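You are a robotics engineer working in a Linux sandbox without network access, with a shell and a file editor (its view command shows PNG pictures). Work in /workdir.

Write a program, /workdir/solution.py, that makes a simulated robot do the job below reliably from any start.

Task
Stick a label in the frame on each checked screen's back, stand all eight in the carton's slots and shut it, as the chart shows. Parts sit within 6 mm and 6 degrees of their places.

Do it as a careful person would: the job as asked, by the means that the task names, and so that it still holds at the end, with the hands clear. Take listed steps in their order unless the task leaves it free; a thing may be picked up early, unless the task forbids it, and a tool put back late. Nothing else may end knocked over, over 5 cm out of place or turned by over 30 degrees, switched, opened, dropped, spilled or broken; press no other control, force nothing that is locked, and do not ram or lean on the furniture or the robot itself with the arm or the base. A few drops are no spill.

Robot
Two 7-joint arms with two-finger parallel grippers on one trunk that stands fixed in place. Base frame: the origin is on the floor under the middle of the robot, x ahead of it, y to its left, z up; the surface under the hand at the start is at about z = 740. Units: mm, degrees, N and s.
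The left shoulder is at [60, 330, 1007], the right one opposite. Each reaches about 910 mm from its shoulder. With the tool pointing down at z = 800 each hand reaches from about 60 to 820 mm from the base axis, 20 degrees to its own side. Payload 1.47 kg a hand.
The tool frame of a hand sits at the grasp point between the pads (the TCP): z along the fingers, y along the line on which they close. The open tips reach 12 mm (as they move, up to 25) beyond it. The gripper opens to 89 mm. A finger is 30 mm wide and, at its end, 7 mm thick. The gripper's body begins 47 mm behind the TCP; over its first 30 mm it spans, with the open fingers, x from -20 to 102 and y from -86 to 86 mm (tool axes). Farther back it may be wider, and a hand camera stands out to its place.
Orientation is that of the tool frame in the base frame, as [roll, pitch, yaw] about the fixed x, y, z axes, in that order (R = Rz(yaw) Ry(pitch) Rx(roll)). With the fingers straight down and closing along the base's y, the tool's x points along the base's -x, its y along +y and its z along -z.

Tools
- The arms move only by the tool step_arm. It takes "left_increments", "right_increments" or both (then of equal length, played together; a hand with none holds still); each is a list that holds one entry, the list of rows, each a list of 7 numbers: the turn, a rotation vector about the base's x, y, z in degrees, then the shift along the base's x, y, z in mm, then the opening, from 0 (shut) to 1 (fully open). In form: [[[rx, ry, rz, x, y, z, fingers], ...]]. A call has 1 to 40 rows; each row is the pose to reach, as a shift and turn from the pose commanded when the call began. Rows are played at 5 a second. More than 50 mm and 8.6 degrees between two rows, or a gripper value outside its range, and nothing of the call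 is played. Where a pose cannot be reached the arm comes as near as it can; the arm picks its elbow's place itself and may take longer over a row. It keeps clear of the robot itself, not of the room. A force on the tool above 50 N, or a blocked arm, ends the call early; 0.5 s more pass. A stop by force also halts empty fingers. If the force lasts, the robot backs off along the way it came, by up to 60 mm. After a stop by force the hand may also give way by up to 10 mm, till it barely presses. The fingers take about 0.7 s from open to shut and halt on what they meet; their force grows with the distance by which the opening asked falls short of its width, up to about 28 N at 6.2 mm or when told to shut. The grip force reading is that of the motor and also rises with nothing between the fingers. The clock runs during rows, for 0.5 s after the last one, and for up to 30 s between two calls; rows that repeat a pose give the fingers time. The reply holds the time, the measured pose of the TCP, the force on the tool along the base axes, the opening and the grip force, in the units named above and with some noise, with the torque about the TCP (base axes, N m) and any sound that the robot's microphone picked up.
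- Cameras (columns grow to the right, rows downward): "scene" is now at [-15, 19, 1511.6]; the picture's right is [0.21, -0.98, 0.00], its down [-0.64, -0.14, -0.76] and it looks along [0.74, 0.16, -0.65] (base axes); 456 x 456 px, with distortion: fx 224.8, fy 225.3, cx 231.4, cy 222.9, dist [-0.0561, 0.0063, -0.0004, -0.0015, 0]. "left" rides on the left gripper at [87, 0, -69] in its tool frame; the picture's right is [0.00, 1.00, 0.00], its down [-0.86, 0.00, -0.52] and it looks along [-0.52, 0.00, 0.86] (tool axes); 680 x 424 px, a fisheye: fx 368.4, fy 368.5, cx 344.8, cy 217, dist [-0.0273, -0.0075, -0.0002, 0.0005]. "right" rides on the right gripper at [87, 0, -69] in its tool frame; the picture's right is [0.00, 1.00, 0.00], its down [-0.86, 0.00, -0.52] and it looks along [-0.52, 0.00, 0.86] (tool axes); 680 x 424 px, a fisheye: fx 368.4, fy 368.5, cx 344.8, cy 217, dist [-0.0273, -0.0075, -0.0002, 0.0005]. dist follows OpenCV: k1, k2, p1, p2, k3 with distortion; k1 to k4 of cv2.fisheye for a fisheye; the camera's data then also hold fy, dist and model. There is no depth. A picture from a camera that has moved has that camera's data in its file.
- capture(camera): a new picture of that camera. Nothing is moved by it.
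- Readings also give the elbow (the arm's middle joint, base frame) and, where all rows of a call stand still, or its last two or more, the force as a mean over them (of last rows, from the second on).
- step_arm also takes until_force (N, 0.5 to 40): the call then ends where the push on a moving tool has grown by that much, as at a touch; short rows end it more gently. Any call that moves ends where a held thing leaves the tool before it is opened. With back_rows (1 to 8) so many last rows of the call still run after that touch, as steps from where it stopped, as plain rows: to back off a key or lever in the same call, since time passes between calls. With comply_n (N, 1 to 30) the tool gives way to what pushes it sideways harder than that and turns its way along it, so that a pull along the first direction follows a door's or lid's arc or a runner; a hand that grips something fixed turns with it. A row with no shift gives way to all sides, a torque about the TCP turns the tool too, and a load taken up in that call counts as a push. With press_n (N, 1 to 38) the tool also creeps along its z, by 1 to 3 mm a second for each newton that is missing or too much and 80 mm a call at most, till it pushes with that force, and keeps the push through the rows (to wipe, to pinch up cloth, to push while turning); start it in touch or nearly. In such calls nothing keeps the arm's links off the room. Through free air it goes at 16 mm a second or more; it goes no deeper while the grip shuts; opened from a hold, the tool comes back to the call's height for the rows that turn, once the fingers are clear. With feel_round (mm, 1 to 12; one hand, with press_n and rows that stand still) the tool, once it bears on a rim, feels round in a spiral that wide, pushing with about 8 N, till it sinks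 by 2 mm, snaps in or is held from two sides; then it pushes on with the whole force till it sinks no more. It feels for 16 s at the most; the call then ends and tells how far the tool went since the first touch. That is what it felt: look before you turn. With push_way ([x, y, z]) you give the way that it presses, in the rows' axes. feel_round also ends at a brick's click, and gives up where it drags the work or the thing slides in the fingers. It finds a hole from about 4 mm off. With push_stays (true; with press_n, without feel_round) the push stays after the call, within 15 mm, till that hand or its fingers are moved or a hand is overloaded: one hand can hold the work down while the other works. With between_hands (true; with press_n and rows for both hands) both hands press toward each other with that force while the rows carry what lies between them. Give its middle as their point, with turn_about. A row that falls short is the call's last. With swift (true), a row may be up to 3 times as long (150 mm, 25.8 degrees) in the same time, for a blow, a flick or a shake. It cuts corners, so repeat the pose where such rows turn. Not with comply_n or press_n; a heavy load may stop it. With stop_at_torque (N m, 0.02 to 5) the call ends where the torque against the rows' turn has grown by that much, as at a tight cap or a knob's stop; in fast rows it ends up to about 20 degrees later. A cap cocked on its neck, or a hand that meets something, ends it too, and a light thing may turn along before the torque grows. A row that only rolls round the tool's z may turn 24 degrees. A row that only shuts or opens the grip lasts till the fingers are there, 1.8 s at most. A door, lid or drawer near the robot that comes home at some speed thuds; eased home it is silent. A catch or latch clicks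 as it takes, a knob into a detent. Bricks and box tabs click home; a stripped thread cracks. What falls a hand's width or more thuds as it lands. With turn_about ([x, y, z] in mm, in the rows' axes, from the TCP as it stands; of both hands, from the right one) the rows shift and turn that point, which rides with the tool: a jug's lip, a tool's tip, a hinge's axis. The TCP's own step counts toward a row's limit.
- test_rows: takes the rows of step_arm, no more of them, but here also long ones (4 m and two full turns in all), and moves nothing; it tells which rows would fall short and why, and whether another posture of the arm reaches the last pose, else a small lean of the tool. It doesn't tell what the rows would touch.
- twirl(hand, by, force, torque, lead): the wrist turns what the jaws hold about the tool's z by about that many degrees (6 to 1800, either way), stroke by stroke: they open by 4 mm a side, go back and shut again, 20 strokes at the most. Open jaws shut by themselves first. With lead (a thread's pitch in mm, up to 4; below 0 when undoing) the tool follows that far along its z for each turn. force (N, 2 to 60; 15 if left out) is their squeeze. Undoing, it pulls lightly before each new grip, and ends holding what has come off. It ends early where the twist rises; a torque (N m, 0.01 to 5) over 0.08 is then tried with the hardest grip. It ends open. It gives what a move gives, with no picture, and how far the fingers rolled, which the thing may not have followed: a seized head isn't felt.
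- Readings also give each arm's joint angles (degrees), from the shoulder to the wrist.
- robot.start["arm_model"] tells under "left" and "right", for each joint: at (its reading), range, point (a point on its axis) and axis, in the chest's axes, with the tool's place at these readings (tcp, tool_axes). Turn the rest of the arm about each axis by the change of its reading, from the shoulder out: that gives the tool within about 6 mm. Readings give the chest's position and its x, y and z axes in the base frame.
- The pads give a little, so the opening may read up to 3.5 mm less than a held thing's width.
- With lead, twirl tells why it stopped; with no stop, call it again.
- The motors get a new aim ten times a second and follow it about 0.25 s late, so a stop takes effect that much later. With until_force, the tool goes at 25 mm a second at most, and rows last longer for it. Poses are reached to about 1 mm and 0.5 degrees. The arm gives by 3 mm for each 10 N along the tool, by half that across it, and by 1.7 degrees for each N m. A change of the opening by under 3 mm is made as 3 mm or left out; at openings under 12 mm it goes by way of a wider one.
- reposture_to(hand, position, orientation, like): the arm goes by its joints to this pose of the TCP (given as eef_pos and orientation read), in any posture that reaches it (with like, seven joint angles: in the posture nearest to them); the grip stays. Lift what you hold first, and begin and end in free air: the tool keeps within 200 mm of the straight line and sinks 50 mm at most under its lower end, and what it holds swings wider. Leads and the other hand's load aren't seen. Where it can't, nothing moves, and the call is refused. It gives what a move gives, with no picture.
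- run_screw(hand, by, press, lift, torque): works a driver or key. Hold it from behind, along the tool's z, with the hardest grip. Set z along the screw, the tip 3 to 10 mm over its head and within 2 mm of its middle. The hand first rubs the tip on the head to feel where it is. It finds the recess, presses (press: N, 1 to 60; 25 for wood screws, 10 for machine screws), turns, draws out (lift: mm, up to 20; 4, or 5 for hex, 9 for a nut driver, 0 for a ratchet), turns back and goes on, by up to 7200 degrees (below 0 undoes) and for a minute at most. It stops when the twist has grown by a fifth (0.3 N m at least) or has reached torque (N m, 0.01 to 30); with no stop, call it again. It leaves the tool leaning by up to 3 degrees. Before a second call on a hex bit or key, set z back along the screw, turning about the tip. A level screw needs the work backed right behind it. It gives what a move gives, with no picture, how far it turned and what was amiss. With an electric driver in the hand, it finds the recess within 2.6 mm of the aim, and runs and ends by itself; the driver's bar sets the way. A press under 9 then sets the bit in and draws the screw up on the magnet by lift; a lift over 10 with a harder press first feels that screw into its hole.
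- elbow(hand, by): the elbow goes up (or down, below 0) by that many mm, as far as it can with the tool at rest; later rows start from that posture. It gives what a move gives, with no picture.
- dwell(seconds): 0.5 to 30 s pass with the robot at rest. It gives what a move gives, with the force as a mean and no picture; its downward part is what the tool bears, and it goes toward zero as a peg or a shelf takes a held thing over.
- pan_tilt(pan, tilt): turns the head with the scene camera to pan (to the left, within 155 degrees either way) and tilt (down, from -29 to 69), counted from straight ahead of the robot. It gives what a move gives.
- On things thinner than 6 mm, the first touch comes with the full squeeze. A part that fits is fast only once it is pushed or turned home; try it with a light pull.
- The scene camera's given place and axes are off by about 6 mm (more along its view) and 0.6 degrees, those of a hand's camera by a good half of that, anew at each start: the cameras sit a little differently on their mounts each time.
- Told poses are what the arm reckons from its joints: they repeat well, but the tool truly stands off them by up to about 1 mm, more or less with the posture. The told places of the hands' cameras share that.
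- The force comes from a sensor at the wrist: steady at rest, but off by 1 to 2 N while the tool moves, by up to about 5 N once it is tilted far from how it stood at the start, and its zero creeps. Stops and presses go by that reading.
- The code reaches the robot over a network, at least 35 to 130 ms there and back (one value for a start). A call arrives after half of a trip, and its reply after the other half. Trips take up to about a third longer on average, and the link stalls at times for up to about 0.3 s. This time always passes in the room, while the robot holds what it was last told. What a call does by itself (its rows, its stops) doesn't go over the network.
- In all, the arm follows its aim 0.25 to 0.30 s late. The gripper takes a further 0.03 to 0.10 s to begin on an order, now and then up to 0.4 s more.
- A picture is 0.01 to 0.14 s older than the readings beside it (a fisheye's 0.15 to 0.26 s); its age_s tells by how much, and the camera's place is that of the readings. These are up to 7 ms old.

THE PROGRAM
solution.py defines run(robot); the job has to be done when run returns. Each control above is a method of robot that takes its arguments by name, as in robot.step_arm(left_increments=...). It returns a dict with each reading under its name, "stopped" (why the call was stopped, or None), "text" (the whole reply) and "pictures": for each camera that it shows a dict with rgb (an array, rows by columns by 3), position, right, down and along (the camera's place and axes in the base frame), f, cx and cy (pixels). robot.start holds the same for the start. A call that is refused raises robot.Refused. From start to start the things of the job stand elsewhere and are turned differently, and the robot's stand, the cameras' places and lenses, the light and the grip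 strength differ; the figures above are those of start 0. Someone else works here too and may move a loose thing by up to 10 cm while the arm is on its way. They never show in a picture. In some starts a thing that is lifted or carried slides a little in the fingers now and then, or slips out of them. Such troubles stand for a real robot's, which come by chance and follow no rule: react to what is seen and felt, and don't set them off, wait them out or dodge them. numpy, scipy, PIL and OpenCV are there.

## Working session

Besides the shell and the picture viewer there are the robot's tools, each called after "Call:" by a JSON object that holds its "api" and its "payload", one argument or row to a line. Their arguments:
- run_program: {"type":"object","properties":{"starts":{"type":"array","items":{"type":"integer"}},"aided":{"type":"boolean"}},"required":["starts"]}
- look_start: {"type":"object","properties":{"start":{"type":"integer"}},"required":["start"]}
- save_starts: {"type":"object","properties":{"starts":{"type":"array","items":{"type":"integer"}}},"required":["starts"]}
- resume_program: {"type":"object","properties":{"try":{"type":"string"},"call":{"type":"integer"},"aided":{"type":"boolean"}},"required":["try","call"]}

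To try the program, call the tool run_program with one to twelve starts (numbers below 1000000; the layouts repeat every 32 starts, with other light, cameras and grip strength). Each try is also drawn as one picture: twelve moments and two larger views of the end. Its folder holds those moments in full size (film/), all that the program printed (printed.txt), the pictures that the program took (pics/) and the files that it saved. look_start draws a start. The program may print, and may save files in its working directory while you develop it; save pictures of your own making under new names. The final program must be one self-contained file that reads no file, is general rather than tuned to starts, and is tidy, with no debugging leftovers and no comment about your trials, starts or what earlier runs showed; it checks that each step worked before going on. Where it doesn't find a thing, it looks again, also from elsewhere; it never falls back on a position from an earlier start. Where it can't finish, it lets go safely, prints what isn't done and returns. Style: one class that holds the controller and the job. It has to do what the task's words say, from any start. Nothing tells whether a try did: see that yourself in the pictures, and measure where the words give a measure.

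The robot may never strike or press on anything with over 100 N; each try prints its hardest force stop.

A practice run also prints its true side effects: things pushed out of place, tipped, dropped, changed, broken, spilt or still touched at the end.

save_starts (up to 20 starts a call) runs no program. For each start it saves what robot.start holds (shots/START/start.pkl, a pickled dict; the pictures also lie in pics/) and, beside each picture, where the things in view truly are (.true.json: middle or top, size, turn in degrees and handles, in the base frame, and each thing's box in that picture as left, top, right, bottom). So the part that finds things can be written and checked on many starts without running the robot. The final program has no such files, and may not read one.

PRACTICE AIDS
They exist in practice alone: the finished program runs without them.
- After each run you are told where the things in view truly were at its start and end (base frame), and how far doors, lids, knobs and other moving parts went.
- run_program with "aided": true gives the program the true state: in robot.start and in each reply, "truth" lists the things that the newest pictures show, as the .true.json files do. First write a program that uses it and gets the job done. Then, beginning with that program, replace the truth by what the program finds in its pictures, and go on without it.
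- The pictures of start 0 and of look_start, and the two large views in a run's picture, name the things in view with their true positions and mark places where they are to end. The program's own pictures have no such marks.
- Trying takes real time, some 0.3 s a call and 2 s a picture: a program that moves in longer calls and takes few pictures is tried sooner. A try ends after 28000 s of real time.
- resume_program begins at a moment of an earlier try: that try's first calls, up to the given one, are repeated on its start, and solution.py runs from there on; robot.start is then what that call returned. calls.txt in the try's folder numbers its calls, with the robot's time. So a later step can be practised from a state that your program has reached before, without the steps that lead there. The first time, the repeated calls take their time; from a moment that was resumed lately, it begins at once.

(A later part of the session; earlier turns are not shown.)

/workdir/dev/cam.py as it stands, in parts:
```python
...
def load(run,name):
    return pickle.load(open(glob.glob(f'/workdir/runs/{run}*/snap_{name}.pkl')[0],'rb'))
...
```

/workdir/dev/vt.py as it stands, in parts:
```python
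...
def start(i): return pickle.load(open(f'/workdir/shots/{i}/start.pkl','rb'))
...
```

```bash
cd /workdir/dev; cat vis.py; cat dbg.py; cat x16.py
```

```text
"""Label eight screens, stand them in the carton's slots and shut the carton.

The left hand takes a screen from the rack and holds it back up, while the right hand lays a label
from the dispenser into its frame. The left hand then lowers the screen into the next slot. At the
end both hands fold the dust flaps in and shut the lid. Each thing is found by fitting a model of
its edges to a picture, and each step is checked by sight or touch.

Poses are 4 x 4 transforms, in the base frame unless told otherwise. Units: mm, degrees and N.
"""
import cv2
import numpy as np
from scipy.spatial.transform import Rotation

X, Y, Z = np.eye(3)
inv = np.linalg.inv


# ---------------------------------------------------------------------- geometry

def vec(*a):
    return np.array(a, float)


def sin(deg):
    return np.sin(np.radians(deg))


def cos(deg):
    return np.cos(np.radians(deg))


def turn(axis, deg=1.0):
    """Rotation matrix for deg degrees about axis."""
    return Rotation.from_rotvec(np.asarray(axis, float) * deg, degrees=True).as_matrix()


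def turn_between(a, b):
    """Rotation vector (degrees, outer axes) that takes orientation a to b."""
    return Rotation.from_matrix(b @ a.T).as_rotvec(degrees=True)


def pose(at=(0, 0, 0), axes=np.eye(3)):
    """Homogeneous transform from a place and a rotation matrix."""
    m = np.eye(4)
    m[:3, :3], m[:3, 3] = axes, at
    return m


def apply(m, points):
    return np.asarray(points, float) @ m[:3, :3].T + m[:3, 3]


def axes_of(z, x):
    """Orientation with the given z axis and its x axis as near as can be to x."""
    z = vec(*z) / np.linalg.norm(z)
    x = vec(*x) - z * (vec(*x) @ z)
    x /= np.linalg.norm(x)
    return np.column_stack([x, np.cross(z, x), z])


def yaw_of(m):
    return np.degrees(np.arctan2(m[1, 0], m[0, 0]))


def flat(m):
    """The part of a transform that lies in its xy plane."""
    return pose((m[0, 3], m[1, 3], 0), turn(Z, yaw_of(m)))


def distance(a, b):
    """How far two poses are apart, in mm and in degrees."""
    return np.linalg.norm((a - b)[:3, 3]), np.linalg.norm(turn_between(a[:3, :3], b[:3, :3]))


def grid(xs, ys, zs):
    return np.stack(np.meshgrid(xs, ys, zs, indexing='ij'), -1).astype(float)


def pitched(deg):
    """Tool pointing ahead and deg degrees down, fingers one above the other, camera on the left."""
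    return axes_of((cos(deg), 0, -sin(deg)), Y)


# ---------------------------------------------------------------------- pictures

def project(cam, points):
    """Pixels at which base-frame points show in a picture."""
    c = apply(inv(cam['pose']), points)
    k = cam['dist']
    if cam['model'] == 'fisheye':
        r = np.hypot(c[..., 0], c[..., 1]) + 1e-9
        t = np.arctan2(r, c[..., 2])
        s = t * (1 + k[0] * t**2 + k[1] * t**4 + k[2] * t**6 + k[3] * t**8) / r
    else:
        depth = np.maximum(c[..., 2], 1e-3)
        r2 = np.minimum((c[..., 0]**2 + c[..., 1]**2) / depth**2, 4)
        s = (1 + k[0] * r2 + k[1] * r2**2) / depth
    return np.stack([cam['cx'] + cam['f'] * c[..., 0] * s, cam['cy'] + cam['fy'] * c[..., 1] * s], -1)


def sample(image, uv):
    """Interpolated values of an image; NaN outside it."""
    pixels = uv.reshape(-1, 2).astype(np.float32)
    pad = np.zeros((-len(pixels) % 1000, 2), np.float32)
    values = cv2.remap(image, np.r_[pixels, pad].reshape(-1, 1000, 2), None, cv2.INTER_LINEAR, borderValue=np.nan)
    return values.ravel()[:len(pixels)].reshape(uv.shape[:-1])


def channel(cam, weights=(1, 1, 1)):
    """A lightly smoothed mix of the picture's colours."""
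    mix = cam['rgb'].astype(np.float32) @ np.float32(weights) / np.sum(weights)
    return cv2.GaussianBlur(mix.astype(np.float32), (0, 0), 0.7)


def tint(cam, points, one, other):
    """How much one colour outweighs another at base-frame points, from -1 to 1."""
    a, b = channel(cam, one), channel(cam, other)
    return sample((a - b) / (a + b + 10), project(cam, points))


def in_picture(cam, model, where):
    """Pixels of a model's points, and the unit normals toward the brighter side."""
    point, along, bright = model[:, 0], model[:, 1], model[:, 2]
    uv = project(cam, apply(where, point))
    tangent = project(cam, apply(where, point + 0.2 * along)) - uv
    normal = tangent[:, ::-1] * (1, -1) / (np.linalg.norm(tangent, axis=1, keepdims=True) + 1e-9)
    side = project(cam, apply(where, point + 0.2 * bright)) - uv
    return uv, normal * np.sign(np.sum(normal * side, 1, keepdims=True))


def scan(cam, image, model, where, shifts, gap=2.0):
    """How well the model's edges match the picture, for each shift in the model's axes."""
    _, normal = in_picture(cam, model, where)
    uv = project(cam, apply(where, model[None, :, 0] + shifts[:, None]))
    light, dark = sample(image, uv + gap * normal), sample(image, uv - gap * normal)
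    return np.nan_to_num(np.clip((light - dark) / (light + dark + 10) / 0.08, -1, 1)).mean(1)


def search(cam, image, model, where, span, step=1.0, yaws=(0,)):
    """The best matching pose on a grid of shifts (within span) and turns about the model's z."""
    grid = np.meshgrid(*[np.arange(-s, s + step / 2, step) for s in span])
    shifts = np.stack(grid, -1).reshape(-1, 3)
    best = (-2, where)
    for yaw in yaws:
        turned = where @ pose(axes=turn(Z, yaw))
        score = scan(cam, image, model, turned, shifts)
        if score.max() > best[0]:
            best = score.max(), turned @ pose(shifts[score.argmax()])
    return best[1]


def nearest_edges(image, uv, normal, reach):
    """Along each normal, the offset in pixels of the steepest rise within reach, and its worth from 0 to 1."""
    offsets = np.arange(-reach - 1, reach + 1.01, 0.5)
    line = uv[:, None] + normal[:, None] * offsets[:, None]
    aside = normal[:, None, ::-1] * (1, -1)
    profile = sum(sample(image, line + k * aside) for k in (-1.2, 0, 1.2)) / 3
    seen = np.isfinite(profile).all(1)
    profile = np.nan_to_num(profile)
    rise = (profile[:, 2:] - profile[:, :-2]) / (profile.mean(1, keepdims=True) + 10)
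    k = 1 + (rise * np.exp(-(offsets[1:-1] / (2 * reach))**2))[:, 1:-1].argmax(1)
    before, peak, after = (rise[np.arange(len(k)), k + d] for d in (-1, 0, 1))
    between = 0.25 * np.clip((before - after) / np.minimum(before - 2 * peak + after, -1e-6), -2, 2)
    return offsets[k + 1] + between, seen * np.clip(peak / 0.04 - 0.5, 0, 1)


def fit(cam, image, model, where, spread, reach=5.0):
    """Refine a model's pose on the edges in a picture.

    spread tells how far each of the three shifts and three turns may be off. Returns the
    pose, and the share of the model's points that lie on an edge.
    """
    spread = vec(*spread)
    x = np.zeros(6)

    def placed(x):
        return where @ pose(x[:3] * spread[:3], turn(x[3:] * spread[3:]))

    for r in (reach, reach, 3, 3, 2, 2):
        uv, normal = in_picture(cam, model, placed(x))
        miss, worth = nearest_edges(image, uv, normal, r)
        nudged = [project(cam, apply(placed(x + 0.01 * d), model[:, 0])) - uv for d in np.eye(6)]
        slope = np.sum(np.stack(nudged, 1) * normal[:, None], 2) / 0.01
        dx = np.zeros(6)
        for scale in (r, r / 2, r / 4, 0.5):
            weight = worth / (1 + ((miss - slope @ dx) / scale)**2)**2
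            dx = np.linalg.solve(slope.T @ (slope * weight[:, None]) + np.eye(6), slope.T @ (weight * miss) - x)
        x += dx
    return placed(x), np.mean((worth > 0.5) & (np.abs(miss - slope @ dx) < 1))


def pattern(cam, points):
    """The print on a grid of points (rows, columns), free of shading along the rows."""
    shades = np.log(np.nan_to_num(sample(channel(cam), project(cam, points))) + 10)
    shades -= shades.mean(-2, keepdims=True)
    return shades / (shades.std((-2, -1), keepdims=True) + 0.005)


def match(cam, points, wanted, where, span, yaw):
    """Find a flat pattern near a pose. Returns its pose and the correlation."""
    for step, across, yaws in ((1.0, span, np.arange(-yaw, yaw + 1, 3)), (0.25, 1, np.arange(-2.5, 2.6, 0.5))):
        line = np.arange(-across, across + step / 2, step)
        shifts = np.stack(np.meshgrid(line, line, [0]), -1).reshape(-1, 3)
        best = (-2, where)
        for angle in yaws:
            turned = where @ pose(axes=turn(Z, angle))
            score = (pattern(cam, apply(turned, points + shifts[:, None, None])) * wanted).mean((1, 2))
            if score.max() > best[0]:
                best = score.max(), turned @ pose(shifts[score.argmax()])
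        where = best[1]
    return where, best[0]


# ---------------------------------------------------------------------- models of the things

def edge(a, b, bright, step=2.0):
    """Model of a straight edge: rows of (point, direction, way to its brighter side)."""
    a, b = vec(*a), vec(*b)
    length = np.linalg.norm(b - a)
    n = max(2, round(length / step))
    return np.array([(a + (b - a) * (i + 0.5) / n, (b - a) / length, bright) for i in range(n)], float)


def rectangle(x, y, half_x, half_y, inside=1, step=2.0, trim=1.5):
    """Edges of a rectangle in the plane z = 0 that is brighter (1) or darker (-1) than its ground."""
    a, b = half_x - trim, half_y - trim
    return np.concatenate(
        [edge((x + s * half_x, y - b, 0), (x + s * half_x, y + b, 0), -s * inside * X, step) for s in (1, -1)]
        + [edge((x - a, y + s * half_y, 0), (x + a, y + s * half_y, 0), -s * inside * Y, step) for s in (1, -1)])


def moved(model, m):
    """An edge model carried along by a transform."""
    out = model @ m[:3, :3].T
    out[:, 0] += m[:3, 3]
    return out


import pickle, traceback, time, os
np.set_printoptions(suppress=True, linewidth=200)
def six(m): return np.round(np.r_[m[:3, 3], Rotation.from_matrix(m[:3, :3]).as_rotvec(degrees=True)], 1)
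def sx(m, idx=(0, 1, 2, 3, 4, 5)): return '[' + ' '.join(f'{a:g}' for a in six(m)[list(idx)] + 0.0) + ']'
LOG = open('log.txt', 'a', buffering=1)
def log(*a): print(*a, file=LOG)
_fit, _match = fit, match
TRUTH = False
NUM = [0]; LAST = {}; LOW = {}
def low(name, v): LOW[name] = min(LOW.get(name, 9), round(float(v), 2))
def fit(cam, image, model, where, spread, reach=5.0):
    w, sh = _fit(cam, image, model, where, spread, reach)
    name = next((k for k, v in globals().items() if v is model), 'other')
    NUM[0] += 1; LAST[name] = w, sh; low(name, sh)
    pickle.dump(dict(cam=cam, model=model, prior=where, pose=w), open(f'f{NUM[0]:03d}_{name}.pkl', 'wb'))
    log(f'  fit {NUM[0]} {name} {sx(w)} share {sh:.2f}')
    return w, sh
def match(cam, points, shades, where, span, yaw):
    w, sc = _match(cam, points, shades, where, span, yaw)
    NUM[0] += 1; LAST['match'] = w, sc, inv(where) @ w; low('match', sc)
    pickle.dump(dict(cam=cam, points=points, shades=shades, prior=where, pose=w), open(f'f{NUM[0]:03d}_match.pkl', 'wb'))
    log(f'  match {NUM[0]} {sx(inv(where) @ w)} score {sc:.2f}')
    return w, sc
class Dev(Packer):
    errs = []
    def things(s):
        T = s.state.get('truth') or []
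        return T['things'] if isinstance(T, dict) else T
    def near(s, name, at):
        L = [t for t in s.things() if name in t['name']]
        if not L: return None
        t = min(L, key=lambda t: np.linalg.norm(vec(*t['centre']) - at[:3, 3]))
        return np.round(apply(inv(at), t['centre']), 1).tolist(), t.get('yaw'), t.get('tilt')
    def q(s, h): return [round(a) for a in s.state[h + '_joint angles']]
    def heard(s):
        return [l[:90] for l in s.state['text'].split('\n') if not l.startswith(('left', 'right', 'clock', 'chest', 'head', 'stops so far'))]
    def who(s): return '/'.join(f.name for f in traceback.extract_stack() if f.name not in ('run', 'work', 'do_job', 'go', 'move', 'play', 'who', '<module>', 'reposture') and 'solution' in f.filename)
    def play(s, plan, options):
        r = super().play(plan, options)
        if (r and not ('changed by' in r and 'lower_screen' in s.who() and s.tool('left')[2, 3] < 837 and abs(s.held[2, 0]) < .05)) or [h for h in s.heard() if not h.startswith('stopped')]:
            m = f"!! t={s.state['clock']:.0f} k={s.packed} {s.who()} {(r or '').replace('stopped in row', 'row').replace('the force on the tool', 'F')[:52]} {[h for h in s.heard() if not h.startswith('stopped')]} w {s.width('left')} {s.width('right')} at {[s.state[h + '_eef_pos'] for h in plan]}"
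            print(m); log(m)
        for h in plan:
            log(f"t={s.state['clock']:.1f} {s.who()} {h} {s.state[h + '_eef_pos']} err {sx(inv(plan[h][-1][0]) @ s.tool(h))} F {s.force(h)} w {s.width(h)} q {s.q(h)}")
        return r
    def reposture(s, h, goal, like):
        try: super().reposture(h, goal, like)
        finally:
            log(f"t={s.state['clock']:.1f} {s.who()} repost {h} err {sx(inv(goal) @ s.tool(h))} {s.q(h)}")
            if s.heard(): print('!! repost', s.who(), s.heard())
    def look(s, cam):
        s.last_cam = super().look(cam); return s.last_cam
    def keep(s, name):
        NUM[0] += 1
        c = dict(s.last_cam); c['tools'] = {h: s.tool(h) for h in HANDS}; c['carton'] = s.carton
        pickle.dump(c, open(f's{NUM[0]:03d}_{name}.pkl', 'wb'))
    def snap(s, cam, name):
        s.look(cam); s.keep(name)
    def save(s, name):
        pickle.dump({k: v for k, v in s.__dict__.items() if k not in ('robot', 'state', 'last_cam')}, open(f'state_{name}.pkl', 'wb'))
        log(f"STATE {name} t={s.state['clock']:.1f}")
    def inspect_label(s):
        s.off = super().inspect_label(); s.offsc = LAST['match'][1]; return s.off
    def inspect_screen(s):
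        r = super().inspect_screen()
        sh, sw = s.slide(); log(f'  slide {sh:.1f} {sw:.1f} {sx(inv(s.as_gripped) @ s.held, (0, 1, 5))}')
        if (sh > 4.5 or sw > 5) and 'secure' in s.who(): print(f"!! t={s.state['clock']:.0f} k={s.packed} {s.who()} slide {sx(inv(s.as_gripped) @ s.held, (0, 1, 5))}")
        return r
    def pick_label(s, k):
        s.save(f'cycle{k}'); super().pick_label(k)
    def stick_label(s, k):
        super().stick_label(k)
        log(f"LABEL {k} lean {np.degrees(np.arcsin(abs(s.as_gripped[2, 0]))):.0f} held {sx(inv(s.as_gripped) @ s.held, (0, 1, 5))} inhand {sx(s.off, (0, 1, 5))} {s.offsc:.2f} -> label {sx(LAST['match'][2], (0, 1, 5))} {LAST['match'][1]:.2f}")
        s.errs.append(sx(LAST['match'][2], (0, 1, 5)))
        if s.things():
            scr = s.tool('left') @ s.held
            sc, ys, _ = s.near('checked screen', scr); lc, yl, tl = s.near('label', scr)
            log(f"TRUE screen {sc} {ys + 90 - yaw_of(scr):.0f} label [{lc[0] - sc[0]:.1f} {lc[1] - sc[1] - 8.2:.1f} {(yl - ys + 90) % 180 - 90:.0f}] t{tl}")
    def lay_label(s, place, offset):
        s.place, s.trace = place, [f'd{LABEL_DEPTH - offset[0, 3]:.1f}']
        super().lay_label(place, offset)
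        log('X', *s.trace); s.rounds.append(str(sum(t.startswith('T') for t in s.trace) - 1))
    rounds = []
    def push(s, hand, way, force, most, step=1.5, further=0):
        F0 = s.force(hand)
        r = super().push(hand, way, force, most, step, further)
        if 'lay_label' in s.who():
            tip = apply(inv(s.place) @ s.tool('right'), (0, 0, 23.2)); m = ''
            if s.things() and TRUTH:
                s.look('right'); c, yaw, t = s.near('label', s.place); m = f' t{t} far{c[0] + 20 * cos(t):.1f}'
            s.trace.append(f"{'T' if r > TOUCH else 'n'} F{(s.force(hand) - F0)[2]:.1f} z{tip[2]:.1f} w{s.width(hand)}{m} |")
        return r
    def fold_flaps(s):
        s.save('flaps'); super().fold_flaps()
    def shut_lid(s):
        s.save('lid'); super().shut_lid()
    def flap_is_in(s, h, side):
        r = super().flap_is_in(h, side); s.keep(f'flap_{h}'); log('FLAP', h, r)
        if not r: print('!! flap', h)
        return r
    def lid_is_shut(s):
        r = super().lid_is_shut(); s.keep('lid'); log('LID', r)
        if not r: print('!! lid not shut')
        return r
    def report(s):
        print('labels', ' '.join(s.errs), 'rounds', ''.join(s.rounds)); print('low', LOW, f"t={s.state['clock']:.0f}"); super().report()
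def run(robot):
    Dev(robot).work()
class Exp(Dev):
    def st(s, tag):
        s.go(right=[pose((0, 0, 0.01)) @ s.aim['right']])
        usual = s.tool('right') @ LABEL_IN_HAND
        for cam in ('scene', 'right', 'left'):
            s.look(cam); r = s.near('label', usual)
            if r and np.linalg.norm(r[0]) < 40: break
        print(f"{tag}: t={s.state['clock']:.1f} w{s.width('right')} {cam} {r}")
    def work(self):
        self.opening = {'left': 0, 'right': 0}
        A = self.aim['right']
        for n in range(4):
            self.go(right=[OVERLOOK, A] * 4, mm=45); self.go(right=[OVERLOOK, A] * 4, mm=45, rest=2)
            self.go(right=[24], rest=1); self.st('open')
            self.go(right=[0], rest=1)
def run(robot):
    Exp(robot).work()
```

```bash
cd /workdir; ls; ls start0/pics; cat dev/kin.py dev/k9.py dev/k10.py dev/cam.py; ls runs 2>/dev/null | tail -30
```

```text
dev
pics
runs
shots
solution.py
start0
000_left.json
000_left.png
000_right.json
000_right.png
000_scene.json
000_scene.png
import numpy as np, pickle
from scipy.spatial.transform import Rotation as Rot
M=pickle.load(open('/workdir/shots/0/start.pkl','rb'))['arm_model']
C=np.array([0,0,1007.])
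def rod(a,t):
    K=np.array([[0,-a[2],a[1]],[a[2],0,-a[0]],[-a[1],a[0],0]]);return np.eye(3)+np.sin(t)*K+(1-np.cos(t))*K@K
def fk(h,q):
    m=M[h];R=np.eye(3);t=np.zeros(3);P=[];A=[]
    for i in range(7):
        a=np.array(m['axis'][i]);a/=np.linalg.norm(a);p=np.array(m['point'][i])
        P.append(R@p+t+C);A.append(R@a)
        Q=rod(a,np.radians(q[i]-m['at'][i]));t=t+R@(p-Q@p);R=R@Q
    return R@np.array(m['tcp'])+t+C,R@np.array(m['tool_axes']).T,np.array(P),np.array(A)
def ik(h,p,R,q,it=80,center=0.0):
    q=np.array(q,float);rg=np.array(M[h]['range'])
    for _ in range(it):
        x,Q,P,A=fk(h,q)
        e=np.r_[p-x,200*Rot.from_matrix(R@Q.T).as_rotvec()]
        if np.linalg.norm(e)<.05: break
        J=np.r_[np.cross(A,x-P).T,200*A.T]
        dq=J.T@np.linalg.solve(J@J.T+25*np.eye(6),e)
        dq*=min(1,.3/np.abs(dq).max())
        q=np.clip(q+np.degrees(dq),rg[:,0],rg[:,1])
    return q,np.linalg.norm(e)
if __name__=='__main__':
    np.set_printoptions(precision=1,suppress=True)
    for h in M:
        x,R,P,A=fk(h,np.zeros(7));print(h,x,R,P,A,sep='\n')
    print(fk('right',[11.4, 4.0, 17.4, 146.4, -125.1, 27.9, -33.1])[:3])
def ik7(h,p,R,q,it=60):
    q=np.array(q,float)
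    for _ in range(it):
        x,Q,P,A=fk(h,q)
        e=np.r_[p-x,200*Rot.from_matrix(R@Q.T).as_rotvec()]
        if np.linalg.norm(e)<.05: break
        J=np.r_[np.cross(A,x-P).T,200*A.T][:,:6]
        dq=J.T@np.linalg.solve(J@J.T+25*np.eye(6),e)
        dq*=min(1,.3/np.abs(dq).max())
        q[:6]+=np.degrees(dq)
    return q,np.linalg.norm(e)
def nearest(h,p,R,like,q0=None):
    like=np.array(like,float);q=np.array(like if q0 is None else q0,float);rg=np.array(M[h]['range'])
    for k in range(200):
        x,Q,P,A=fk(h,q)
        e=np.r_[p-x,200*Rot.from_matrix(R@Q.T).as_rotvec()]
        J=np.r_[np.cross(A,x-P).T,200*A.T]
        Ji=J.T@np.linalg.inv(J@J.T+4*np.eye(6))
        dq=Ji@e+(np.eye(7)-np.linalg.pinv(J)@J)@np.radians(like-q)*.3
        dq*=min(1,.2/np.abs(dq).max())
        q=np.clip(q+np.degrees(dq),rg[:,0],rg[:,1])
        if np.abs(dq).max()<1e-4: break
    return q,np.linalg.norm(e)
def track(h,q,p,R,n=12):
    x,Q,_,_=fk(h,q);rv=Rot.from_matrix(R@Q.T).as_rotvec()
    for i in range(1,n+1):
        q,e=ik(h,x+(p-x)*i/n,Rot.from_rotvec(rv*i/n).as_matrix()@Q,q)
    return q,e
import json,numpy as np
from cam import onplane
from kin import *
exec(open('vis.py').read())
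np.set_printoptions(precision=0,suppress=True,linewidth=200)
p=json.load(open('/workdir/shots/4/pics/000_scene.json')); p['position']=np.array(p['position'])
print([onplane(p,uv,2,740) for uv in ((230,411),(230,297),(213,411),(247,411),(112,358),(334,332))])
def seg(a,b,c,d):
    t=np.linspace(0,1,12)[:,None]; return np.linalg.norm((a+(b-a)*t)[:,None]-(c+(d-c)*t)[None],axis=2).min()
def clear(h,q):
    x,R,P,A=fk(h,q); s=1 if h=='left' else -1
    W=P[5]; E=P[3]; F=x-150*R[:,2]; O=P[6]-97*R[:,2]
    links=[((E+W)/2,W,45),(W,O,48),(O,F,42),(F,x-60*R[:,2],50)]
    obs=[(vec(60,330,740),vec(60,330,1040),68),(vec(60,-330,740),vec(60,-330,1040),68),(vec(-70,0,740),vec(-70,0,1450),25)]
    c=min(seg(a,b,u,v)-r-r2 for a,b,r in links for u,v,r2 in obs)
    c=min(c,min(seg(a,b,P[1],P[2])-r-55 for a,b,r in links[1:]))
    return c,min(W[2],O[2])-48-740,E
def family(h,p,R,n=60,seed=0):
    rg=np.array(M[h]['range']); rs=np.random.RandomState(seed); out=[]
    for i in range(n):
        q,e=ik(h,p,R,rs.uniform(rg[:,0]*.8,rg[:,1]*.8),60)
        if e<.1 and np.min(np.minimum(q-rg[:,0],rg[:,1]-q))>5: out.append(q)
    return out
if __name__=='__main__':
  for mat in ((362,150),(362,0),(412,-50),(512,150),(512,-50)):
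    for a in (0,30):
        w=vec(cos(a)*cos(8),sin(a)*cos(8),-sin(8)); R=axes_of(w,(-sin(a),cos(a),0))
        tip=vec(mat[0]-30,mat[1]+20,792); out=family('left',tip-22.8*w,R)
        out=[(clear('left',q),q) for q in out]; out=[o for o in out if o[0][0]>5 and o[0][1]>5 and o[0][2][2]>900]
        out.sort(key=lambda o:o[1][0]); print(mat,a,len(out))
        for (c,z,E),q in out[::max(1,len(out)//5)]: print('   ',q,f'c{c:.0f} z{z:.0f}',E)
from k9 import *
mats=((362,150),(362,0),(412,-50),(412,50),(512,150),(512,-50))
for mat in mats:
    R=turn(Z,90)@pitched(30); tip=vec(mat[0]-13,mat[1]+18,806)
    print(mat,'right')
    out=family('right',tip-22.8*R[:,2],R,40); out=[(clear('right',q),q) for q in out]; out=[o for o in out if o[0][0]>5 and o[0][1]>25 and o[0][2][2]>900]
    out.sort(key=lambda o:o[1][0])
    for (c,z,E),q in out[::max(1,len(out)//6)]: print('   ',q,f'c{c:.0f} z{z:.0f}',E)
    R=axes_of(-Z,Y)
    for like in ((10,10,-10,120,0,60,85),(55,35,22,140,-50,95,-20)):
        q,e=nearest('left',vec(mat[0]-13,mat[1]+55,815),R,like); print('  pin',q,e)
import numpy as np, cv2, pickle, glob
from PIL import Image, ImageDraw
def load(run,name):
    return pickle.load(open(glob.glob(f'/workdir/runs/{run}*/snap_{name}.pkl')[0],'rb'))
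def axes(p): return np.array([p['right'],p['down'],p['along']])
def project(p,X):
    c=(np.asarray(X,float)-p['position'])@axes(p).T
    k=p['dist']
    if p['model']=='fisheye':
        r=np.hypot(c[...,0],c[...,1])+1e-9; t=np.arctan2(r,c[...,2])
        d=t*(1+k[0]*t**2+k[1]*t**4+k[2]*t**6+k[3]*t**8)/r
        return np.stack([p['cx']+p['f']*c[...,0]*d,p['cy']+p['fy']*c[...,1]*d],-1)
    x=c[...,0]/c[...,2];y=c[...,1]/c[...,2];r2=x*x+y*y
    d=1+k[0]*r2+k[1]*r2**2+k[4]*r2**3
    return np.stack([p['cx']+p['f']*(x*d+2*k[2]*x*y+k[3]*(r2+2*x*x)),p['cy']+p['fy']*(y*d+k[2]*(r2+2*y*y)+2*k[3]*x*y)],-1)
def ray(p,uv):
    K=np.array([[p['f'],0,p['cx']],[0,p['fy'],p['cy']],[0,0,1]])
    uv=np.array(uv,float).reshape(-1,1,2)
    n=(cv2.fisheye.undistortPoints(uv,K,np.array(p['dist'])) if p['model']=='fisheye' else cv2.undistortPoints(uv,K,np.array(p['dist']))).reshape(-1,2)
    d=np.c_[n,np.ones(len(n))]@axes(p)
    return (d/np.linalg.norm(d,axis=1,keepdims=True)).squeeze()
def tri(obs):
    A=np.zeros((3,3));b=np.zeros(3)
    for p,uv in obs:
        d=ray(p,uv);M=np.eye(3)-np.outer(d,d);A+=M;b+=M@p['position']
    X=np.linalg.solve(A,b)
    return X,[float(np.linalg.norm(project(p,X)-uv).round(1)) for p,uv in obs]
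def onplane(p,uv,ax,val):
    d=ray(p,uv);return p['position']+d*(val-p['position'][ax])/d[ax]
def ortho(p,o,u,v,ur,vr,s):
    U,W=np.meshgrid(np.arange(ur[0],ur[1],1/s),np.arange(vr[0],vr[1],1/s))
    X=np.array(o,float)+U[...,None]*np.array(u,float)+W[...,None]*np.array(v,float)
    m=project(p,X).astype('float32')
    return cv2.remap(p['rgb'],m[...,0],m[...,1],cv2.INTER_CUBIC)
def grid(im,ur,vr,s,step=10,gamma=0.7):
    im=Image.fromarray((255*(im/255.)**gamma).astype('uint8'));d=ImageDraw.Draw(im,'RGBA')
    for a in range(int(np.ceil(ur[0]/step))*step,int(ur[1]),step):
        d.line([((a-ur[0])*s,0),((a-ur[0])*s,im.height)],fill=(0,255,0,60));d.text(((a-ur[0])*s+1,0),str(a),fill=(255,255,0))
    for a in range(int(np.ceil(vr[0]/step))*step,int(vr[1]),step):
        d.line([(0,(a-vr[0])*s),(im.width,(a-vr[0])*s)],fill=(0,255,0,60));d.text((0,(a-vr[0])*s+1),str(a),fill=(255,255,0))
    return im
def stack(ims,out,cols=1):
    ims=[Image.fromarray(i) if isinstance(i,np.ndarray) else i for i in ims]
    w=max(i.width for i in ims);h=max(i.height for i in ims)
    if cols==1:
        W=Image.new('RGB',(w,sum(i.height for i in ims)));y=0
        for m in ims: W.paste(m,(0,y));y+=m.height
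    else:
        W=Image.new('RGB',(w*cols,h*((len(ims)+cols-1)//cols)))
        for i,m in enumerate(ims): W.paste(m,((i%cols)*w,(i//cols)*h))
    W.save(f'/workdir/pics/{out}.png')
076_start35
076_start36
076_start39
076_start45
076_start46
077_start36
078_start36
079_start36
080_start36
081_start36
082_start36
083_start36
084_start36
085_start36
086_start36
087_start36
088_start36
089_start65
089_start67
089_start68
089_start71
089_start76
089_start77
090_start36
091_start36
092_start36
093_start36
094_start36
095_start36
096_start8
```

View /workdir/start0/pics/000_scene.png

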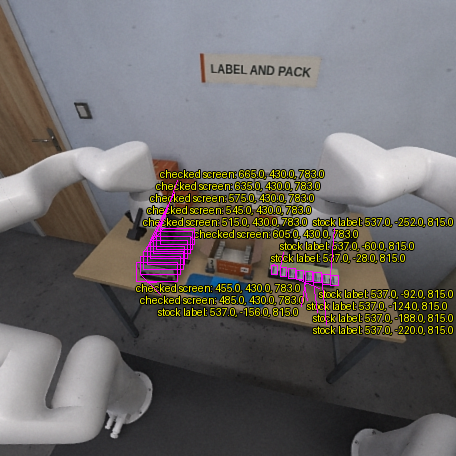

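```bash
cd /workdir/runs; for r in 077 078 079 080 081 082 083 084 085 086 087 088 090 091 092 093 094 095; do echo "== $r"; cut -c1-200 ${r}_start36/printed.txt | head -14; done; ls 095_start36
```

```text
== 077
pressed: tip [-9.1  0.4  4. ] w24.0 F[-0.2 -0.   3.8] label [10.1, 13.8, 2.6] t11 y-40.0
open: tip [-9.5  0.2  3.6] w31.9 F[-1.  -0.2  3.1] label [10.1, 13.8, 3.6] t11 y-40.0
raised: tip [-8.9 -0.1  7.4] w31.9 F[-0.4  0.   0.1] label [10.1, 13.8, 4.6] t13 y-39.0
raised: tip [-9.3  0.2 13.3] w31.9 F[-0.1 -0.2  0. ] label [10.1, 13.8, 3.6] t13 y-39.0
24: tip [-9.1  0.2 13.3] w24.0 F[ 0.  -0.2 -0.1] label [10.1, 13.8, 3.6] t13 y-38.0
40: tip [-9.2  0.2 13.3] w40.1 F[ 0.1 -0.2 -0.1] label [10.1, 13.8, 3.6] t13 y-38.0
== 078
now: tip [-5.8  0.1 23.7] w0.5 F[0.  0.1 0.1] label [3.1, -0.2, 14.6] t45 y-89.0 inhand [-0.1, -0.3, -0.0]
== 079
now: tip [-5.8  0.1 23.7] w24.0 F[-0.2  0.2  0.2] label [10.1, 13.8, 3.6] t12 y-41.0 inhand [12.7, 13.7, -2.7]
== 080
4: tip [-5.8  0.1 23.8] w0.5 F[-0.2  0.2  0.2] label [3.1, -0.2, 14.6] t45 y-89.0 inhand [-0.0, -0.3, -0.1]
8: tip [-5.8  0.1 23.8] w7.9 F[-0.1  0.2  0.2] label [103.1, 11.8, -140.4] t90 y90.0 inhand [180.6, 11.5, -37.7]
14: tip [-5.8  0.1 23.7] w13.9 F[-0.1  0.2  0.2] label [103.1, 11.8, -140.4] t90 y90.0 inhand [180.5, 11.5, -37.6]
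24: tip [-5.8  0.1 23.8] w24.0 F[-0.1  0.2  0.2] label [103.1, 11.8, -140.4] t90 y90.0 inhand [180.6, 11.5, -37.7]
== 081
up: tip [-5.8  0.1 26.1] w0.5 F[0.  0.  0.2] label [3.1, -0.2, 16.6] t45 y-89.0 inhand [0.2, -0.3, -0.3]
open: tip [-5.8  0.1 26.1] w24.0 F[-0.   0.1  0.1] label [11.1, 16.8, 6.6] t17 y-30.0 inhand [13.0, 16.7, -1.6]
open: tip [-5.8  0.1 26.1] w24.0 F[0.  0.1 0.1] label [11.1, 16.8, 6.6] t17 y-30.0 inhand [13.0, 16.7, -1.6]
== 082
up: tip [-12.8   0.    0. ] w0.5 F[-0.1  0.2  0.1] label [-0.7, 0.0, 0.2] t45 y-90.0 inhand [-0.7, 0.0, 0.2]
open: tip [-12.5   0.9   0.1] w24.0 F[-0.1  0.1 -0. ] label [0.7, 1.0, -11.1] t45 y-89.0 inhand [0.4, 0.1, -11.2]
open: tip [-12.5   1.    0.1] w24.0 F[-0.1  0.1  0. ] label [1.4, 2.0, -11.8] t45 y-87.0 inhand [1.1, 1.0, -11.9]
== 083
down: tip [-5.6 -0.  22.7] w0.5 F[-0.   0.1  0.3] label [3.1, -0.2, 13.6] t45 y-89.0 inhand [-0.2, -0.2, -0.2]
down: tip [-5.6  0.2 22.3] w0.5 F[-0.2  0.   0.8] label [3.1, -0.2, 13.6] t45 y-89.0 inhand [-0.5, -0.4, 0.0]
down: tip [-5.9  0.1 22. ] w0.5 F[-0.4 -0.   1.6] label [3.1, -0.2, 12.6] t44 y-89.0 inhand [0.2, -0.3, -0.2]
open: tip [-5.9  0.1 22. ] w24.0 F[-0.2  0.   0.5] label [9.1, 12.8, 3.6] t12 y-49.0 inhand [10.9, 12.7, -2.2]
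open: tip [-5.9  0.1 22. ] w24.0 F[-0.1  0.   0.2] label [9.1, 12.8, 3.6] t12 y-49.0 inhand [10.9, 12.7, -2.2]
== 084
away: tip [-50.8 -20.2  38.9] w0.5 F[-0.1 -0.1 -0.1] label [-41.9, -20.2, 29.6] t45 y-89.0 inhand [0.1, 0.0, -0.2]
open: tip [-50.8 -20.2  38.9] w24.0 F[ 0.1  0.1 -0.1] label [-24.9, 4.8, -0.4] t0 y-20.0 inhand [33.4, 25.0, -9.0]
open: tip [-50.8 -20.2  38.9] w24.0 F[ 0.1  0.1 -0.1] label [-24.9, 4.8, -0.4] t0 y-20.0 inhand [33.4, 25.0, -9.0]
== 085
up: tip [-12.8   0.   -0. ] w0.5 F[-0.1  0.2  0.2] label [-0.4, -0.4, 0.5] t45 y-90.0 inhand [-0.4, -0.4, 0.5]
open: tip [-13.4   1.   -0.4] w24.0 F[-0.1  0.2  0.2] label [47.3, 22.7, -65.0] t180 y156.0 inhand [47.6, 21.7, -65.0]
open: tip [-13.3   0.9  -0.4] w24.0 F[-0.   0.1  0.1] label [47.3, 22.7, -65.0] t180 y156.0 inhand [47.5, 21.6, -65.0]
== 086
up: tip [-12.8   0.   -0. ] w0.5 F[-0.1  0.1  0. ] label [-0.2, 0.3, 0.4] t45 y-90.0 inhand [-0.2, 0.3, 0.4]
open: tip [-12.9  -0.    0.1] w24.0 F[-0.2  0.2  0.1] label [0.5, 0.3, -11.6] t45 y-89.0 inhand [0.6, 0.3, -11.7]
open: tip [-12.9  -0.    0.1] w24.0 F[-0.2  0.2  0. ] label [0.5, 1.3, -11.6] t45 y-88.0 inhand [0.6, 1.3, -11.7]
== 087
up: tip [-12.8  -0.   -0. ] w0.5 F[0.  0.4 0.2] label [217.8, 14.2, -91.7] t90 y90.0 inhand [217.8, 14.2, -91.7]
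!! t=662 k=0   ['heard: thud'] w 2.9 24.0 at [[419.6, -59.6, 1034.7]]
open: tip [-13.4   1.   -0.6] w24.0 F[-0.1  0.2  0.1] label [217.8, 14.2, -91.7] t90 y90.0 inhand [217.6, 13.2, -93.0]
open: tip [-13.4   0.9  -0.5] w24.0 F[0.  0.1 0.2] label [217.8, 14.2, -91.7] t90 y90.0 inhand [217.6, 13.3, -93.2]
== 088
up: tip [-5.8  0.1 23.7] w0.5 F[0.  0.1 0.1] label [3.1, -0.2, 14.6] t45 y-89.0 inhand [-0.1, -0.3, -0.0]
blink: tip [-5.8  0.1 23.8] w0.0 F[-0.2  0.2  0.2] label [15.1, 8.8, 4.6] t16 y-71.0 inhand [15.6, 8.7, 1.5]
blink: tip [-5.8  0.1 23.8] w0.0 F[-0.1  0.2  0.2] label [15.1, 8.8, 4.6] t16 y-71.0 inhand [15.6, 8.7, 1.5]
open: tip [-5.8  0.1 23.8] w24.0 F[-0.1  0.2  0.2] label [15.1, 8.8, 4.6] t16 y-71.0 inhand [15.6, 8.7, 1.5]
open: tip [-5.8  0.1 23.8] w24.0 F[-0.1  0.2  0.2] label [15.1, 8.8, 4.6] t16 y-71.0 inhand [15.6, 8.7, 1.5]
== 090
down: tip [-5.5  0.2 22.3] w0.5 F[-0.2 -0.   1.2] label [3.1, -0.2, 13.6] t45 y-88.0 inhand [-0.6, -0.4, -0.0]
down: tip [-5.7  0.2 21. ] w0.5 F[-0.6 -0.   2.5] label [3.1, -0.2, 12.6] t44 y-89.0 inhand [-0.6, -0.4, 0.3]
down: tip [-6.   0.6 20.3] w0.7 F[-0.7 -0.2  3.6] label [3.1, -0.2, 11.6] t43 y-87.0 inhand [-0.2, -0.8, 0.3]
down: tip [-6.2  0.7 19.3] w0.7 F[-0.8 -0.4  4.9] label [3.1, 0.8, 11.6] t42 y-89.0 inhand [-0.8, 0.1, 1.1]
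down: tip [-6.5  1.3 18.7] w0.7 F[-0.9 -1.   5.8] label [3.1, 0.8, 10.6] t41 y-89.0 inhand [-0.3, -0.5, 1.0]
up: tip [-5.9  0.3 23.5] w0.5 F[-0.1  0.1  0.3] label [2.1, -0.2, 14.6] t45 y-88.0 inhand [-0.9, -0.5, -0.5]
open: tip [-5.8  0.3 23.6] w24.0 F[-0.1  0.   0.1] label [8.1, -12.2, -0.4] t0 y-127.0 inhand [14.0, -12.5, -7.0]
== 091
start: t=674.0 w0.5 F[0.  0.1 0.1] t45 y-89.0 inhand [-0.1, -0.3, -0.0] q[117, -43, -57, 146, -86, 71, 15]
level: t=676.6 w0.5 F[-0.2  0.7  0.5] t0 y-90.0 inhand [0.0, 0.1, 0.1] q[109, -30, -41, 156, -117, 89, 39]
!! t=678 k=0   ['heard: thud, thud'] w 2.9 24.0 at [[419.1, -59.1, 1070.6]]
open: t=677.9 w24.0 F[-0.5  0.6  0.4] t180 y85.0 inhand [132.1, 54.7, -252.9] q[109, -30, -42, 156, -117, 89, 39]
open: t=679.7 w24.0 F[-0.5  0.6  0.4] t180 y85.0 inhand [132.1, 54.7, -252.9] q[109, -30, -42, 156, -117, 89, 39]
pitch15: t=681.0 w24.0 F[-0.5  0.5  0.5] t180 y85.0 inhand [193.1, 54.1, -199.9] q[110, -39, -42, 151, -105, 82, 26]
pitch30: t=682.2 w24.0 F[-0.2  0.1  0. ] t90 y90.0 inhand [203.3, 11.0, -186.6] q[112, -44, -43, 144, -92, 79, 14]
pitch45: t=683.4 w24.0 F[-0.1  0.1  0.1] t180 y85.0 inhand [262.6, 53.4, -58.7] q[116, -45, -47, 136, -78, 80, 3]
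== 092
open: tip [-50.4 -19.8  38.2] w24.0 F[0.1 0.3 0.1] label [-31.9, -15.2, 39.6] t30 y-70.0
above: tip [-29.5 -14.3  10.5] w0.7 F[ 2.2 -2.5 12.5] label [-28.9, -10.2, -1.4] t87 y-90.0
press -2.9: tip [-34.5 -15.1 -10. ] w0.5 F[-2.4 -2.6 12. ] label [-34.9, -6.2, -13.4] t92 y-91.0
drag: tip [-30.6 -14.6 -10.7] w0.5 F[-5.8 -1.9 11.1] label [-30.9, -5.2, -12.4] t92 y-90.0
press 1.3: tip [-34.5 -14.8  -9.4] w0.5 F[-1.9 -1.8 10.1] label [-34.9, -5.2, -11.4] t91 y-90.0
drag: tip [-30.4 -14.7 -10. ] w0.5 F[-5.7 -1.3 10.4] label [-30.9, -4.2, -10.4] t92 y-90.0
press 1.2: tip [-33.6 -15.1 -18.7] w0.5 F[-1.6 -4.  10.2] label [-33.9, -7.2, -8.4] t91 y-90.0
drag: tip [-29.8 -14.9 -19. ] w0.5 F[-4.8 -3.7  9.5] label [-29.9, -7.2, -7.4] t91 y-90.0
press 3.9: tip [-33.1 -15.4 -26. ] w0.5 F[-1.4 -4.6 12.7] label [-32.9, -9.2, -10.4] t91 y-90.0
drag: tip [-29.5 -15.3 -27.2] w0.5 F[-4.7 -4.8 12.5] label [-29.9, -10.2, -12.4] t91 y-90.0
== 093
open: tip [-50.8 -20.   38.9] w24.0 F[ 0.1  0.1 -0.1] label [-24.9, 4.8, -0.4] t0 y-20.0
above: tip [-24.9   5.1   3.6] w0.0 F[0.4 0.1 0.1] label [-24.9, 4.8, -0.4] t0 y-20.0
press 0.6: tip [-24.7   5.2   0.8] w0.0 F[0.6 0.3 0.6] label [-24.9, 4.8, -0.4] t0 y-20.0
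drag: tip [-19.1   4.5   0.9] w0.0 F[0.5 0.2 0.5] label [-24.9, 4.8, -0.4] t0 y-19.0
press 1.7: tip [-24.9   5.2   0.3] w0.0 F[0.7 0.3 1.7] label [-24.9, 4.8, -1.4] t0 y-20.0
drag: tip [-19.3   5.1  -0.1] w0.0 F[-0.9  0.4  2.6] label [-23.9, 4.8, -1.4] t0 y-20.0
press 3.7: tip [-24.2   4.7  -0.4] w0.0 F[0.5 0.2 3.8] label [-23.9, 3.8, -1.4] t0 y-20.0
drag: tip [-19.6   5.4  -0.8] w0.0 F[-2.   0.2  4.4] label [-22.9, 3.8, -2.4] t0 y-20.0
press 6.8: tip [-24.7   5.4  -2.4] w0.0 F[-0.7 -1.6  8.1] label [-23.9, 4.8, -3.4] t1 y-19.0
drag: tip [-21.2   5.8  -2.4] w0.0 F[-4.7 -0.8  8.4] label [-20.9, 4.8, -3.4] t1 y-20.0
== 094
start: t=657.4 at [466.5, -259.1, 945.1] w0.5 t0 y-90.0 inhand [70.6, 31.7, -77.2] q[82, -75, -64, 160, -104, 68, -15]
there: t=661.4 at [419.8, -59.9, 1034.9] w0.5 t90 y90.0 inhand [218.3, 11.2, -91.5] q[119, -49, -52, 140, -83, 80, 7]
open: t=662.6 at [419.8, -59.9, 1034.8] w24.0 t90 y90.0 inhand [218.2, 11.2, -91.5] q[119, -49, -52, 140, -83, 80, 7]
open: t=664.2 at [419.8, -59.9, 1034.8] w24.0 t44 y-87.0 inhand [0.8, 1.7, -12.3] q[119, -49, -52, 140, -83, 80, 7]
== 095
there: t=659.3 at [420.0, -59.6, 1035.4] w0.5 t90 y90.0 inhand [218.3, 12.4, -92.5] q[120, -48, -52, 139, -83, 80, 7]
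!! t=661 k=0   ['heard: thud'] w 2.9 24.0 at [[420.0, -59.8, 1035.3]]
open: t=660.6 at [420.0, -59.8, 1035.3] w24.0 t90 y90.0 inhand [218.4, 12.6, -92.0] q[120, -48, -52, 139, -83, 80, 7]
open: t=662.3 at [420.0, -59.8, 1035.3] w24.0 t90 y90.0 inhand [218.4, 12.6, -92.0] q[120, -48, -52, 139, -83, 80, 7]
calls.txt
film
film.png
log.txt
pics
printed.txt
solution.py
```

```bash
cd /workdir/runs; for d in $(ls -d */ | sort); do if grep -qE "left the tool|slide" $d/printed.txt 2>/dev/null; then echo "== $d"; grep -E "left the tool|slide" $d/printed.txt | cut -c1-170 | sed 's/stopped in row//' | head -6; fi; done | tail -90; python3 - <<'E'
import json
t=json.load(open('/workdir/shots/0/pics/000_scene.true.json'))
T=t['things'] if isinstance(t,dict) else t
print({x['name'] for x in T}); print(T[0])
import pickle
M=pickle.load(open('/workdir/shots/0/start.pkl','rb'))['arm_model']; print(M['left']['range'])
E
```

```text
!! t=391 k=4 pick_label/pick_label  5 (right hand): the held thing left the tool; the commanded  [] w 8.0 0.4 at [[418.0, -175.3, 906.8]]
!! t=412 k=4 stick_label/stick_label/secure_screen/inspect_screen slide [0.1 -2.3 3.1]
!! t=451 k=4 stick_label/stick_label/inspect_screen slide [0.1 -2.3 3.2]
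== 030_start1/
!! t=39 k=0 stick_label/stick_label/secure_screen/inspect_screen slide [0.9 -0.1 2]
!! t=233 k=2 stick_label/stick_label/secure_screen/inspect_screen slide [1.8 -1.4 3.9]
!! t=275 k=2 stick_label/stick_label/inspect_screen slide [1.4 -1.4 4]
!! t=708 k=7 stick_label/stick_label/secure_screen/inspect_screen slide [1 -2.1 4]
!! t=756 k=7 stick_label/stick_label/inspect_screen slide [1 -1.9 3.9]
== 030_start14/
!! t=19 k=0 pick_label/pick_label  7 (right hand): the held thing left the tool; the commanded  [] w 16.5 0.3 at [[466.1, -251.8, 944.5]]
!! t=68 k=0 stick_label/stick_label/lay_label  2 (right hand): the held thing left the tool; the commanded  [] w 2.7 24.0 at [[420.5, -58.7, 959.9]]
!! t=176 k=1 stick_label/stick_label/lay_label  2 (right hand): the held thing left the tool; the commanded  [] w 2.7 20.0 at [[417.8, -56.9, 957.6]]
!! t=368 k=3 stick_label/stick_label/lay_label/push  4 (right hand): the held thing left the tool; the commanded  [] w 2.7 20.0 at [[418.8, -59.0, 955.8]]
!! t=445 k=4 pick_screen  5 (left hand): the held thing left the tool; the commanded p [] w 0.0 0.3 at [[524.8, 388.9, 893.9]]
== 035_start4/
!! t=76 k=0 return_label/lay_label/press_label/push  2 (right hand): the held thing left the tool; the commanded  [] w 15.6 26.4 at [[493.8, -323.2, 839.8]]
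!! t=118 k=0 return_label  2 (right hand): the held thing left the tool; the commanded  [] w 15.6 24.3 at [[493.9, -226.7, 840.6]]
== 036_start14/
!! t=166 k=1 stick_label/stick_label/raise_hand  2 (right hand): the held thing left the tool; the commanded  [] w 2.7 24.0 at [[420.1, -60.3, 959.4]]
!! t=245 k=2 stick_label/stick_label/secure_screen/inspect_screen slide [1.1 -4.2 4.2]
!! t=272 k=2 stick_label/stick_label/raise_hand  2 (right hand): the held thing left the tool; the commanded  [] w 2.7 24.0 at [[422.1, -63.4, 958.3]]
!! t=298 k=2 stick_label/stick_label/inspect_screen slide [1.3 -4.5 4.2]
!! t=452 k=4 stick_label/stick_label/secure_screen/inspect_screen slide [-0.4 -6.4 3.7]
!! t=502 k=4 stick_label/stick_label/inspect_screen slide [0 -6.4 3.8]
== 036_start34/
!! t=39 k=0 stick_label/stick_label/secure_screen/inspect_screen slide [-3.5 1.3 -0.2]
!! t=87 k=0 stick_label/stick_label/inspect_screen slide [-3.7 1.5 0.1]
!! t=188 k=1 stick_label/stick_label/inspect_screen slide [-3.4 1.4 -0.2]
!! t=239 k=2 stick_label/stick_label/secure_screen/inspect_screen slide [-3.3 1.6 -0.1]
!! t=291 k=2 stick_label/stick_label/inspect_screen slide [-3.4 1.5 -0.2]
!! t=392 k=3 stick_label/stick_label/inspect_screen slide [-3.6 1.5 -0.1]
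== 036_start4/
!! t=521 k=5 pick_label/pick_label  7 (right hand): the held thing left the tool; the commanded  [] w 8.0 0.4 at [[466.4, -293.5, 942.8]]
!! t=542 k=5 stick_label/stick_label/secure_screen/inspect_screen slide [1.9 -2.7 4]
!! t=593 k=5 stick_label/stick_label/inspect_screen slide [2 -3.4 4.1]
== 036_start45/
!! t=257 k=2 stick_label/stick_label/secure_screen/inspect_screen slide [1.1 -3.9 3.5]
!! t=309 k=2 stick_label/stick_label/inspect_screen slide [1.2 -4 3.5]
== 037_start36/
!! t=16 k=0 pick_label/pick_label row 6 (right hand): the held thing left the tool; th [] w 16.3 0.5 at [[469.5, -451.0, 930.1]]
== 038_start7/
!! t=283 k=2 stick_label/stick_label/lay_label row 5 (right hand): the held thing left the tool; th [] w 2.9 13.7 at [[413.9, -59.8, 956.9]]
== 039_start36/
!! t=16 k=0 pick_label/pick_label row 3 (right hand): the held thing left the tool; th [] w 16.3 0.5 at [[469.6, -451.3, 891.0]]
== 039_start39/
!! t=114 k=0 stow_screen/secure_screen/inspect_screen slide [1 -4.2 6.6]
!! t=482 k=4 stick_label/stick_label/secure_screen/inspect_screen slide [1.1 -4.2 6.8]
== 039_start4/
!! t=124 k=1 pick_label/pick_label row 3 (right hand): the held thing left the tool; th [] w 8.0 0.4 at [[468.8, -419.1, 891.4]]
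!! t=784 k=7 pick_label/pick_label row 4 (right hand): the held thing left the tool; th [] w 8.0 0.4 at [[465.5, -229.3, 897.6]]
== 040_start36/
!! t=187 k=1 pick_screen row 5 (left hand): the held thing left the tool; the [] w 0.0 0.5 at [[435.6, 190.5, 891.0]]
!! t=342 k=2 pick_label/pick_label row 6 (right hand): the held thing left the tool; th [] w 7.9 0.5 at [[468.0, -387.9, 919.6]]
== 040_start4/
!! t=340 k=2 pick_screen row 7 (left hand): the held thing left the tool; the [] w 0.0 0.4 at [[464.6, 189.8, 919.4]]
!! t=358 k=2 stick_label/stick_label/secure_screen/inspect_screen slide [3 -6.6 6.1]
!! t=537 k=3 stick_label/stick_label/lay_label/lay_label/press_label row 4 (right hand): the held thing left the tool; th [] w 2.9 14.1 at [[412.9, -61.3, 956.8]]
== 063_start7/
!! t=856 k=0 pick_label/pick_label row 6 (right hand): the held thing left the tool; th [] w 88.8 0.5 at [[468.1, -78.8, 923.1]]
== 069_start12/
!! t=321 k=3 pick_label/pick_label row 6 (right hand): the held thing left the tool; th [] w 8.0 0.4 at [[416.7, -208.2, 926.7]]
!! t=332 k=3 pick_screen row 5 (left hand): the held thing left the tool; the [] w 0.0 0.4 at [[444.6, 338.9, 891.0]]
!! t=356 k=3 stick_label/stick_label/secure_screen/inspect_screen slide [-4.2 2.1 -0.1]
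!! t=703 k=6 pick_label/pick_label row 4 (right hand): the held thing left the tool; th [] w 8.0 0.4 at [[416.8, -112.2, 901.3]]
== 069_start13/
!! t=219 k=1 stow_screen/secure_screen/inspect_screen slide [-0.9 -8.9 6.4]
== 070_start12/
w2.1 t45 [3.0, -10.2, -0.7] y-20; stopped (right hand): the held thing left the tool; the commanded pose is now the measured one [ 445.1 -185.   979.9] [134.9, 0.5, 88.8]
== 075_start33/
!! t=425 k=4 pick_screen row 5 (left hand): the held thing left the tool; the [] w 0.0 0.4 at [[473.9, 388.7, 894.1]]
!! t=531 k=5 pick_screen row 5 (left hand): the held thing left the tool; the [] w 0.0 0.4 at [[504.4, 388.6, 895.0]]
!! t=552 k=5 stick_label/stick_label/secure_screen/inspect_screen slide [-7.5 -1.1 -1.7]
== 076_start35/
!! t=446 k=4 pick_screen row 6 (left hand): the held thing left the tool; the [] w 0.0 0.4 at [[576.2, 340.4, 905.6]]
== 076_start39/
!! t=18 k=0 pick_label/pick_label row 5 (right hand): the held thing left the tool; th [] w 16.4 0.4 at [[465.9, -299.2, 916.8]]
!! t=549 k=4 stow_screen/secure_screen/inspect_screen slide [2 -5.3 5.1]
== 089_start67/
!! t=153 k=1 pick_label/pick_label row 5 (right hand): the held thing left the tool; th [] w 7.9 0.3 at [[517.8, -269.2, 909.5]]
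!! t=876 k=7 stick_label/stick_label/secure_screen/inspect_screen slide [-1.8 -6.4 3.9]
!! t=915 k=7 stick_label/stick_label/secure_screen/inspect_screen slide [1.3 -7.2 5.5]
== 089_start68/
!! t=429 k=4 pick_label/pick_label row 5 (right hand): the held thing left the tool; th [] w 8.1 0.4 at [[466.6, -325.7, 913.7]]
== 089_start71/
!! t=427 k=4 pick_label/pick_label row 6 (right hand): the held thing left the tool; th [] w 8.1 0.3 at [[466.8, -173.5, 927.7]]
== 089_start76/
!! t=653 k=6 pick_screen row 6 (left hand): the held thing left the tool; the [] w 0.0 0.3 at [[533.2, 338.6, 907.9]]
== 089_start77/
!! t=823 k=7 stow_screen/secure_screen/inspect_screen slide [-5.7 1.3 -2.8]
{'stock label', 'checked screen'}
{'name': 'checked screen', 'centre': [455.0, 430.0, 783.0], 'size': [75.0, 163.0, 3.0], 'yaw': 0.0, 'tilt': 90, 'foot_top_z': [746.0, 821.0], 'box': [136, 262, 177, 281]}
[[-175.0, 175.0], [-116.0, 118.0], [-175.0, 175.0], [-3.0, 181.0], [-175.0, 175.0], [-95.0, 178.0], [-175.0, 175.0]]
```

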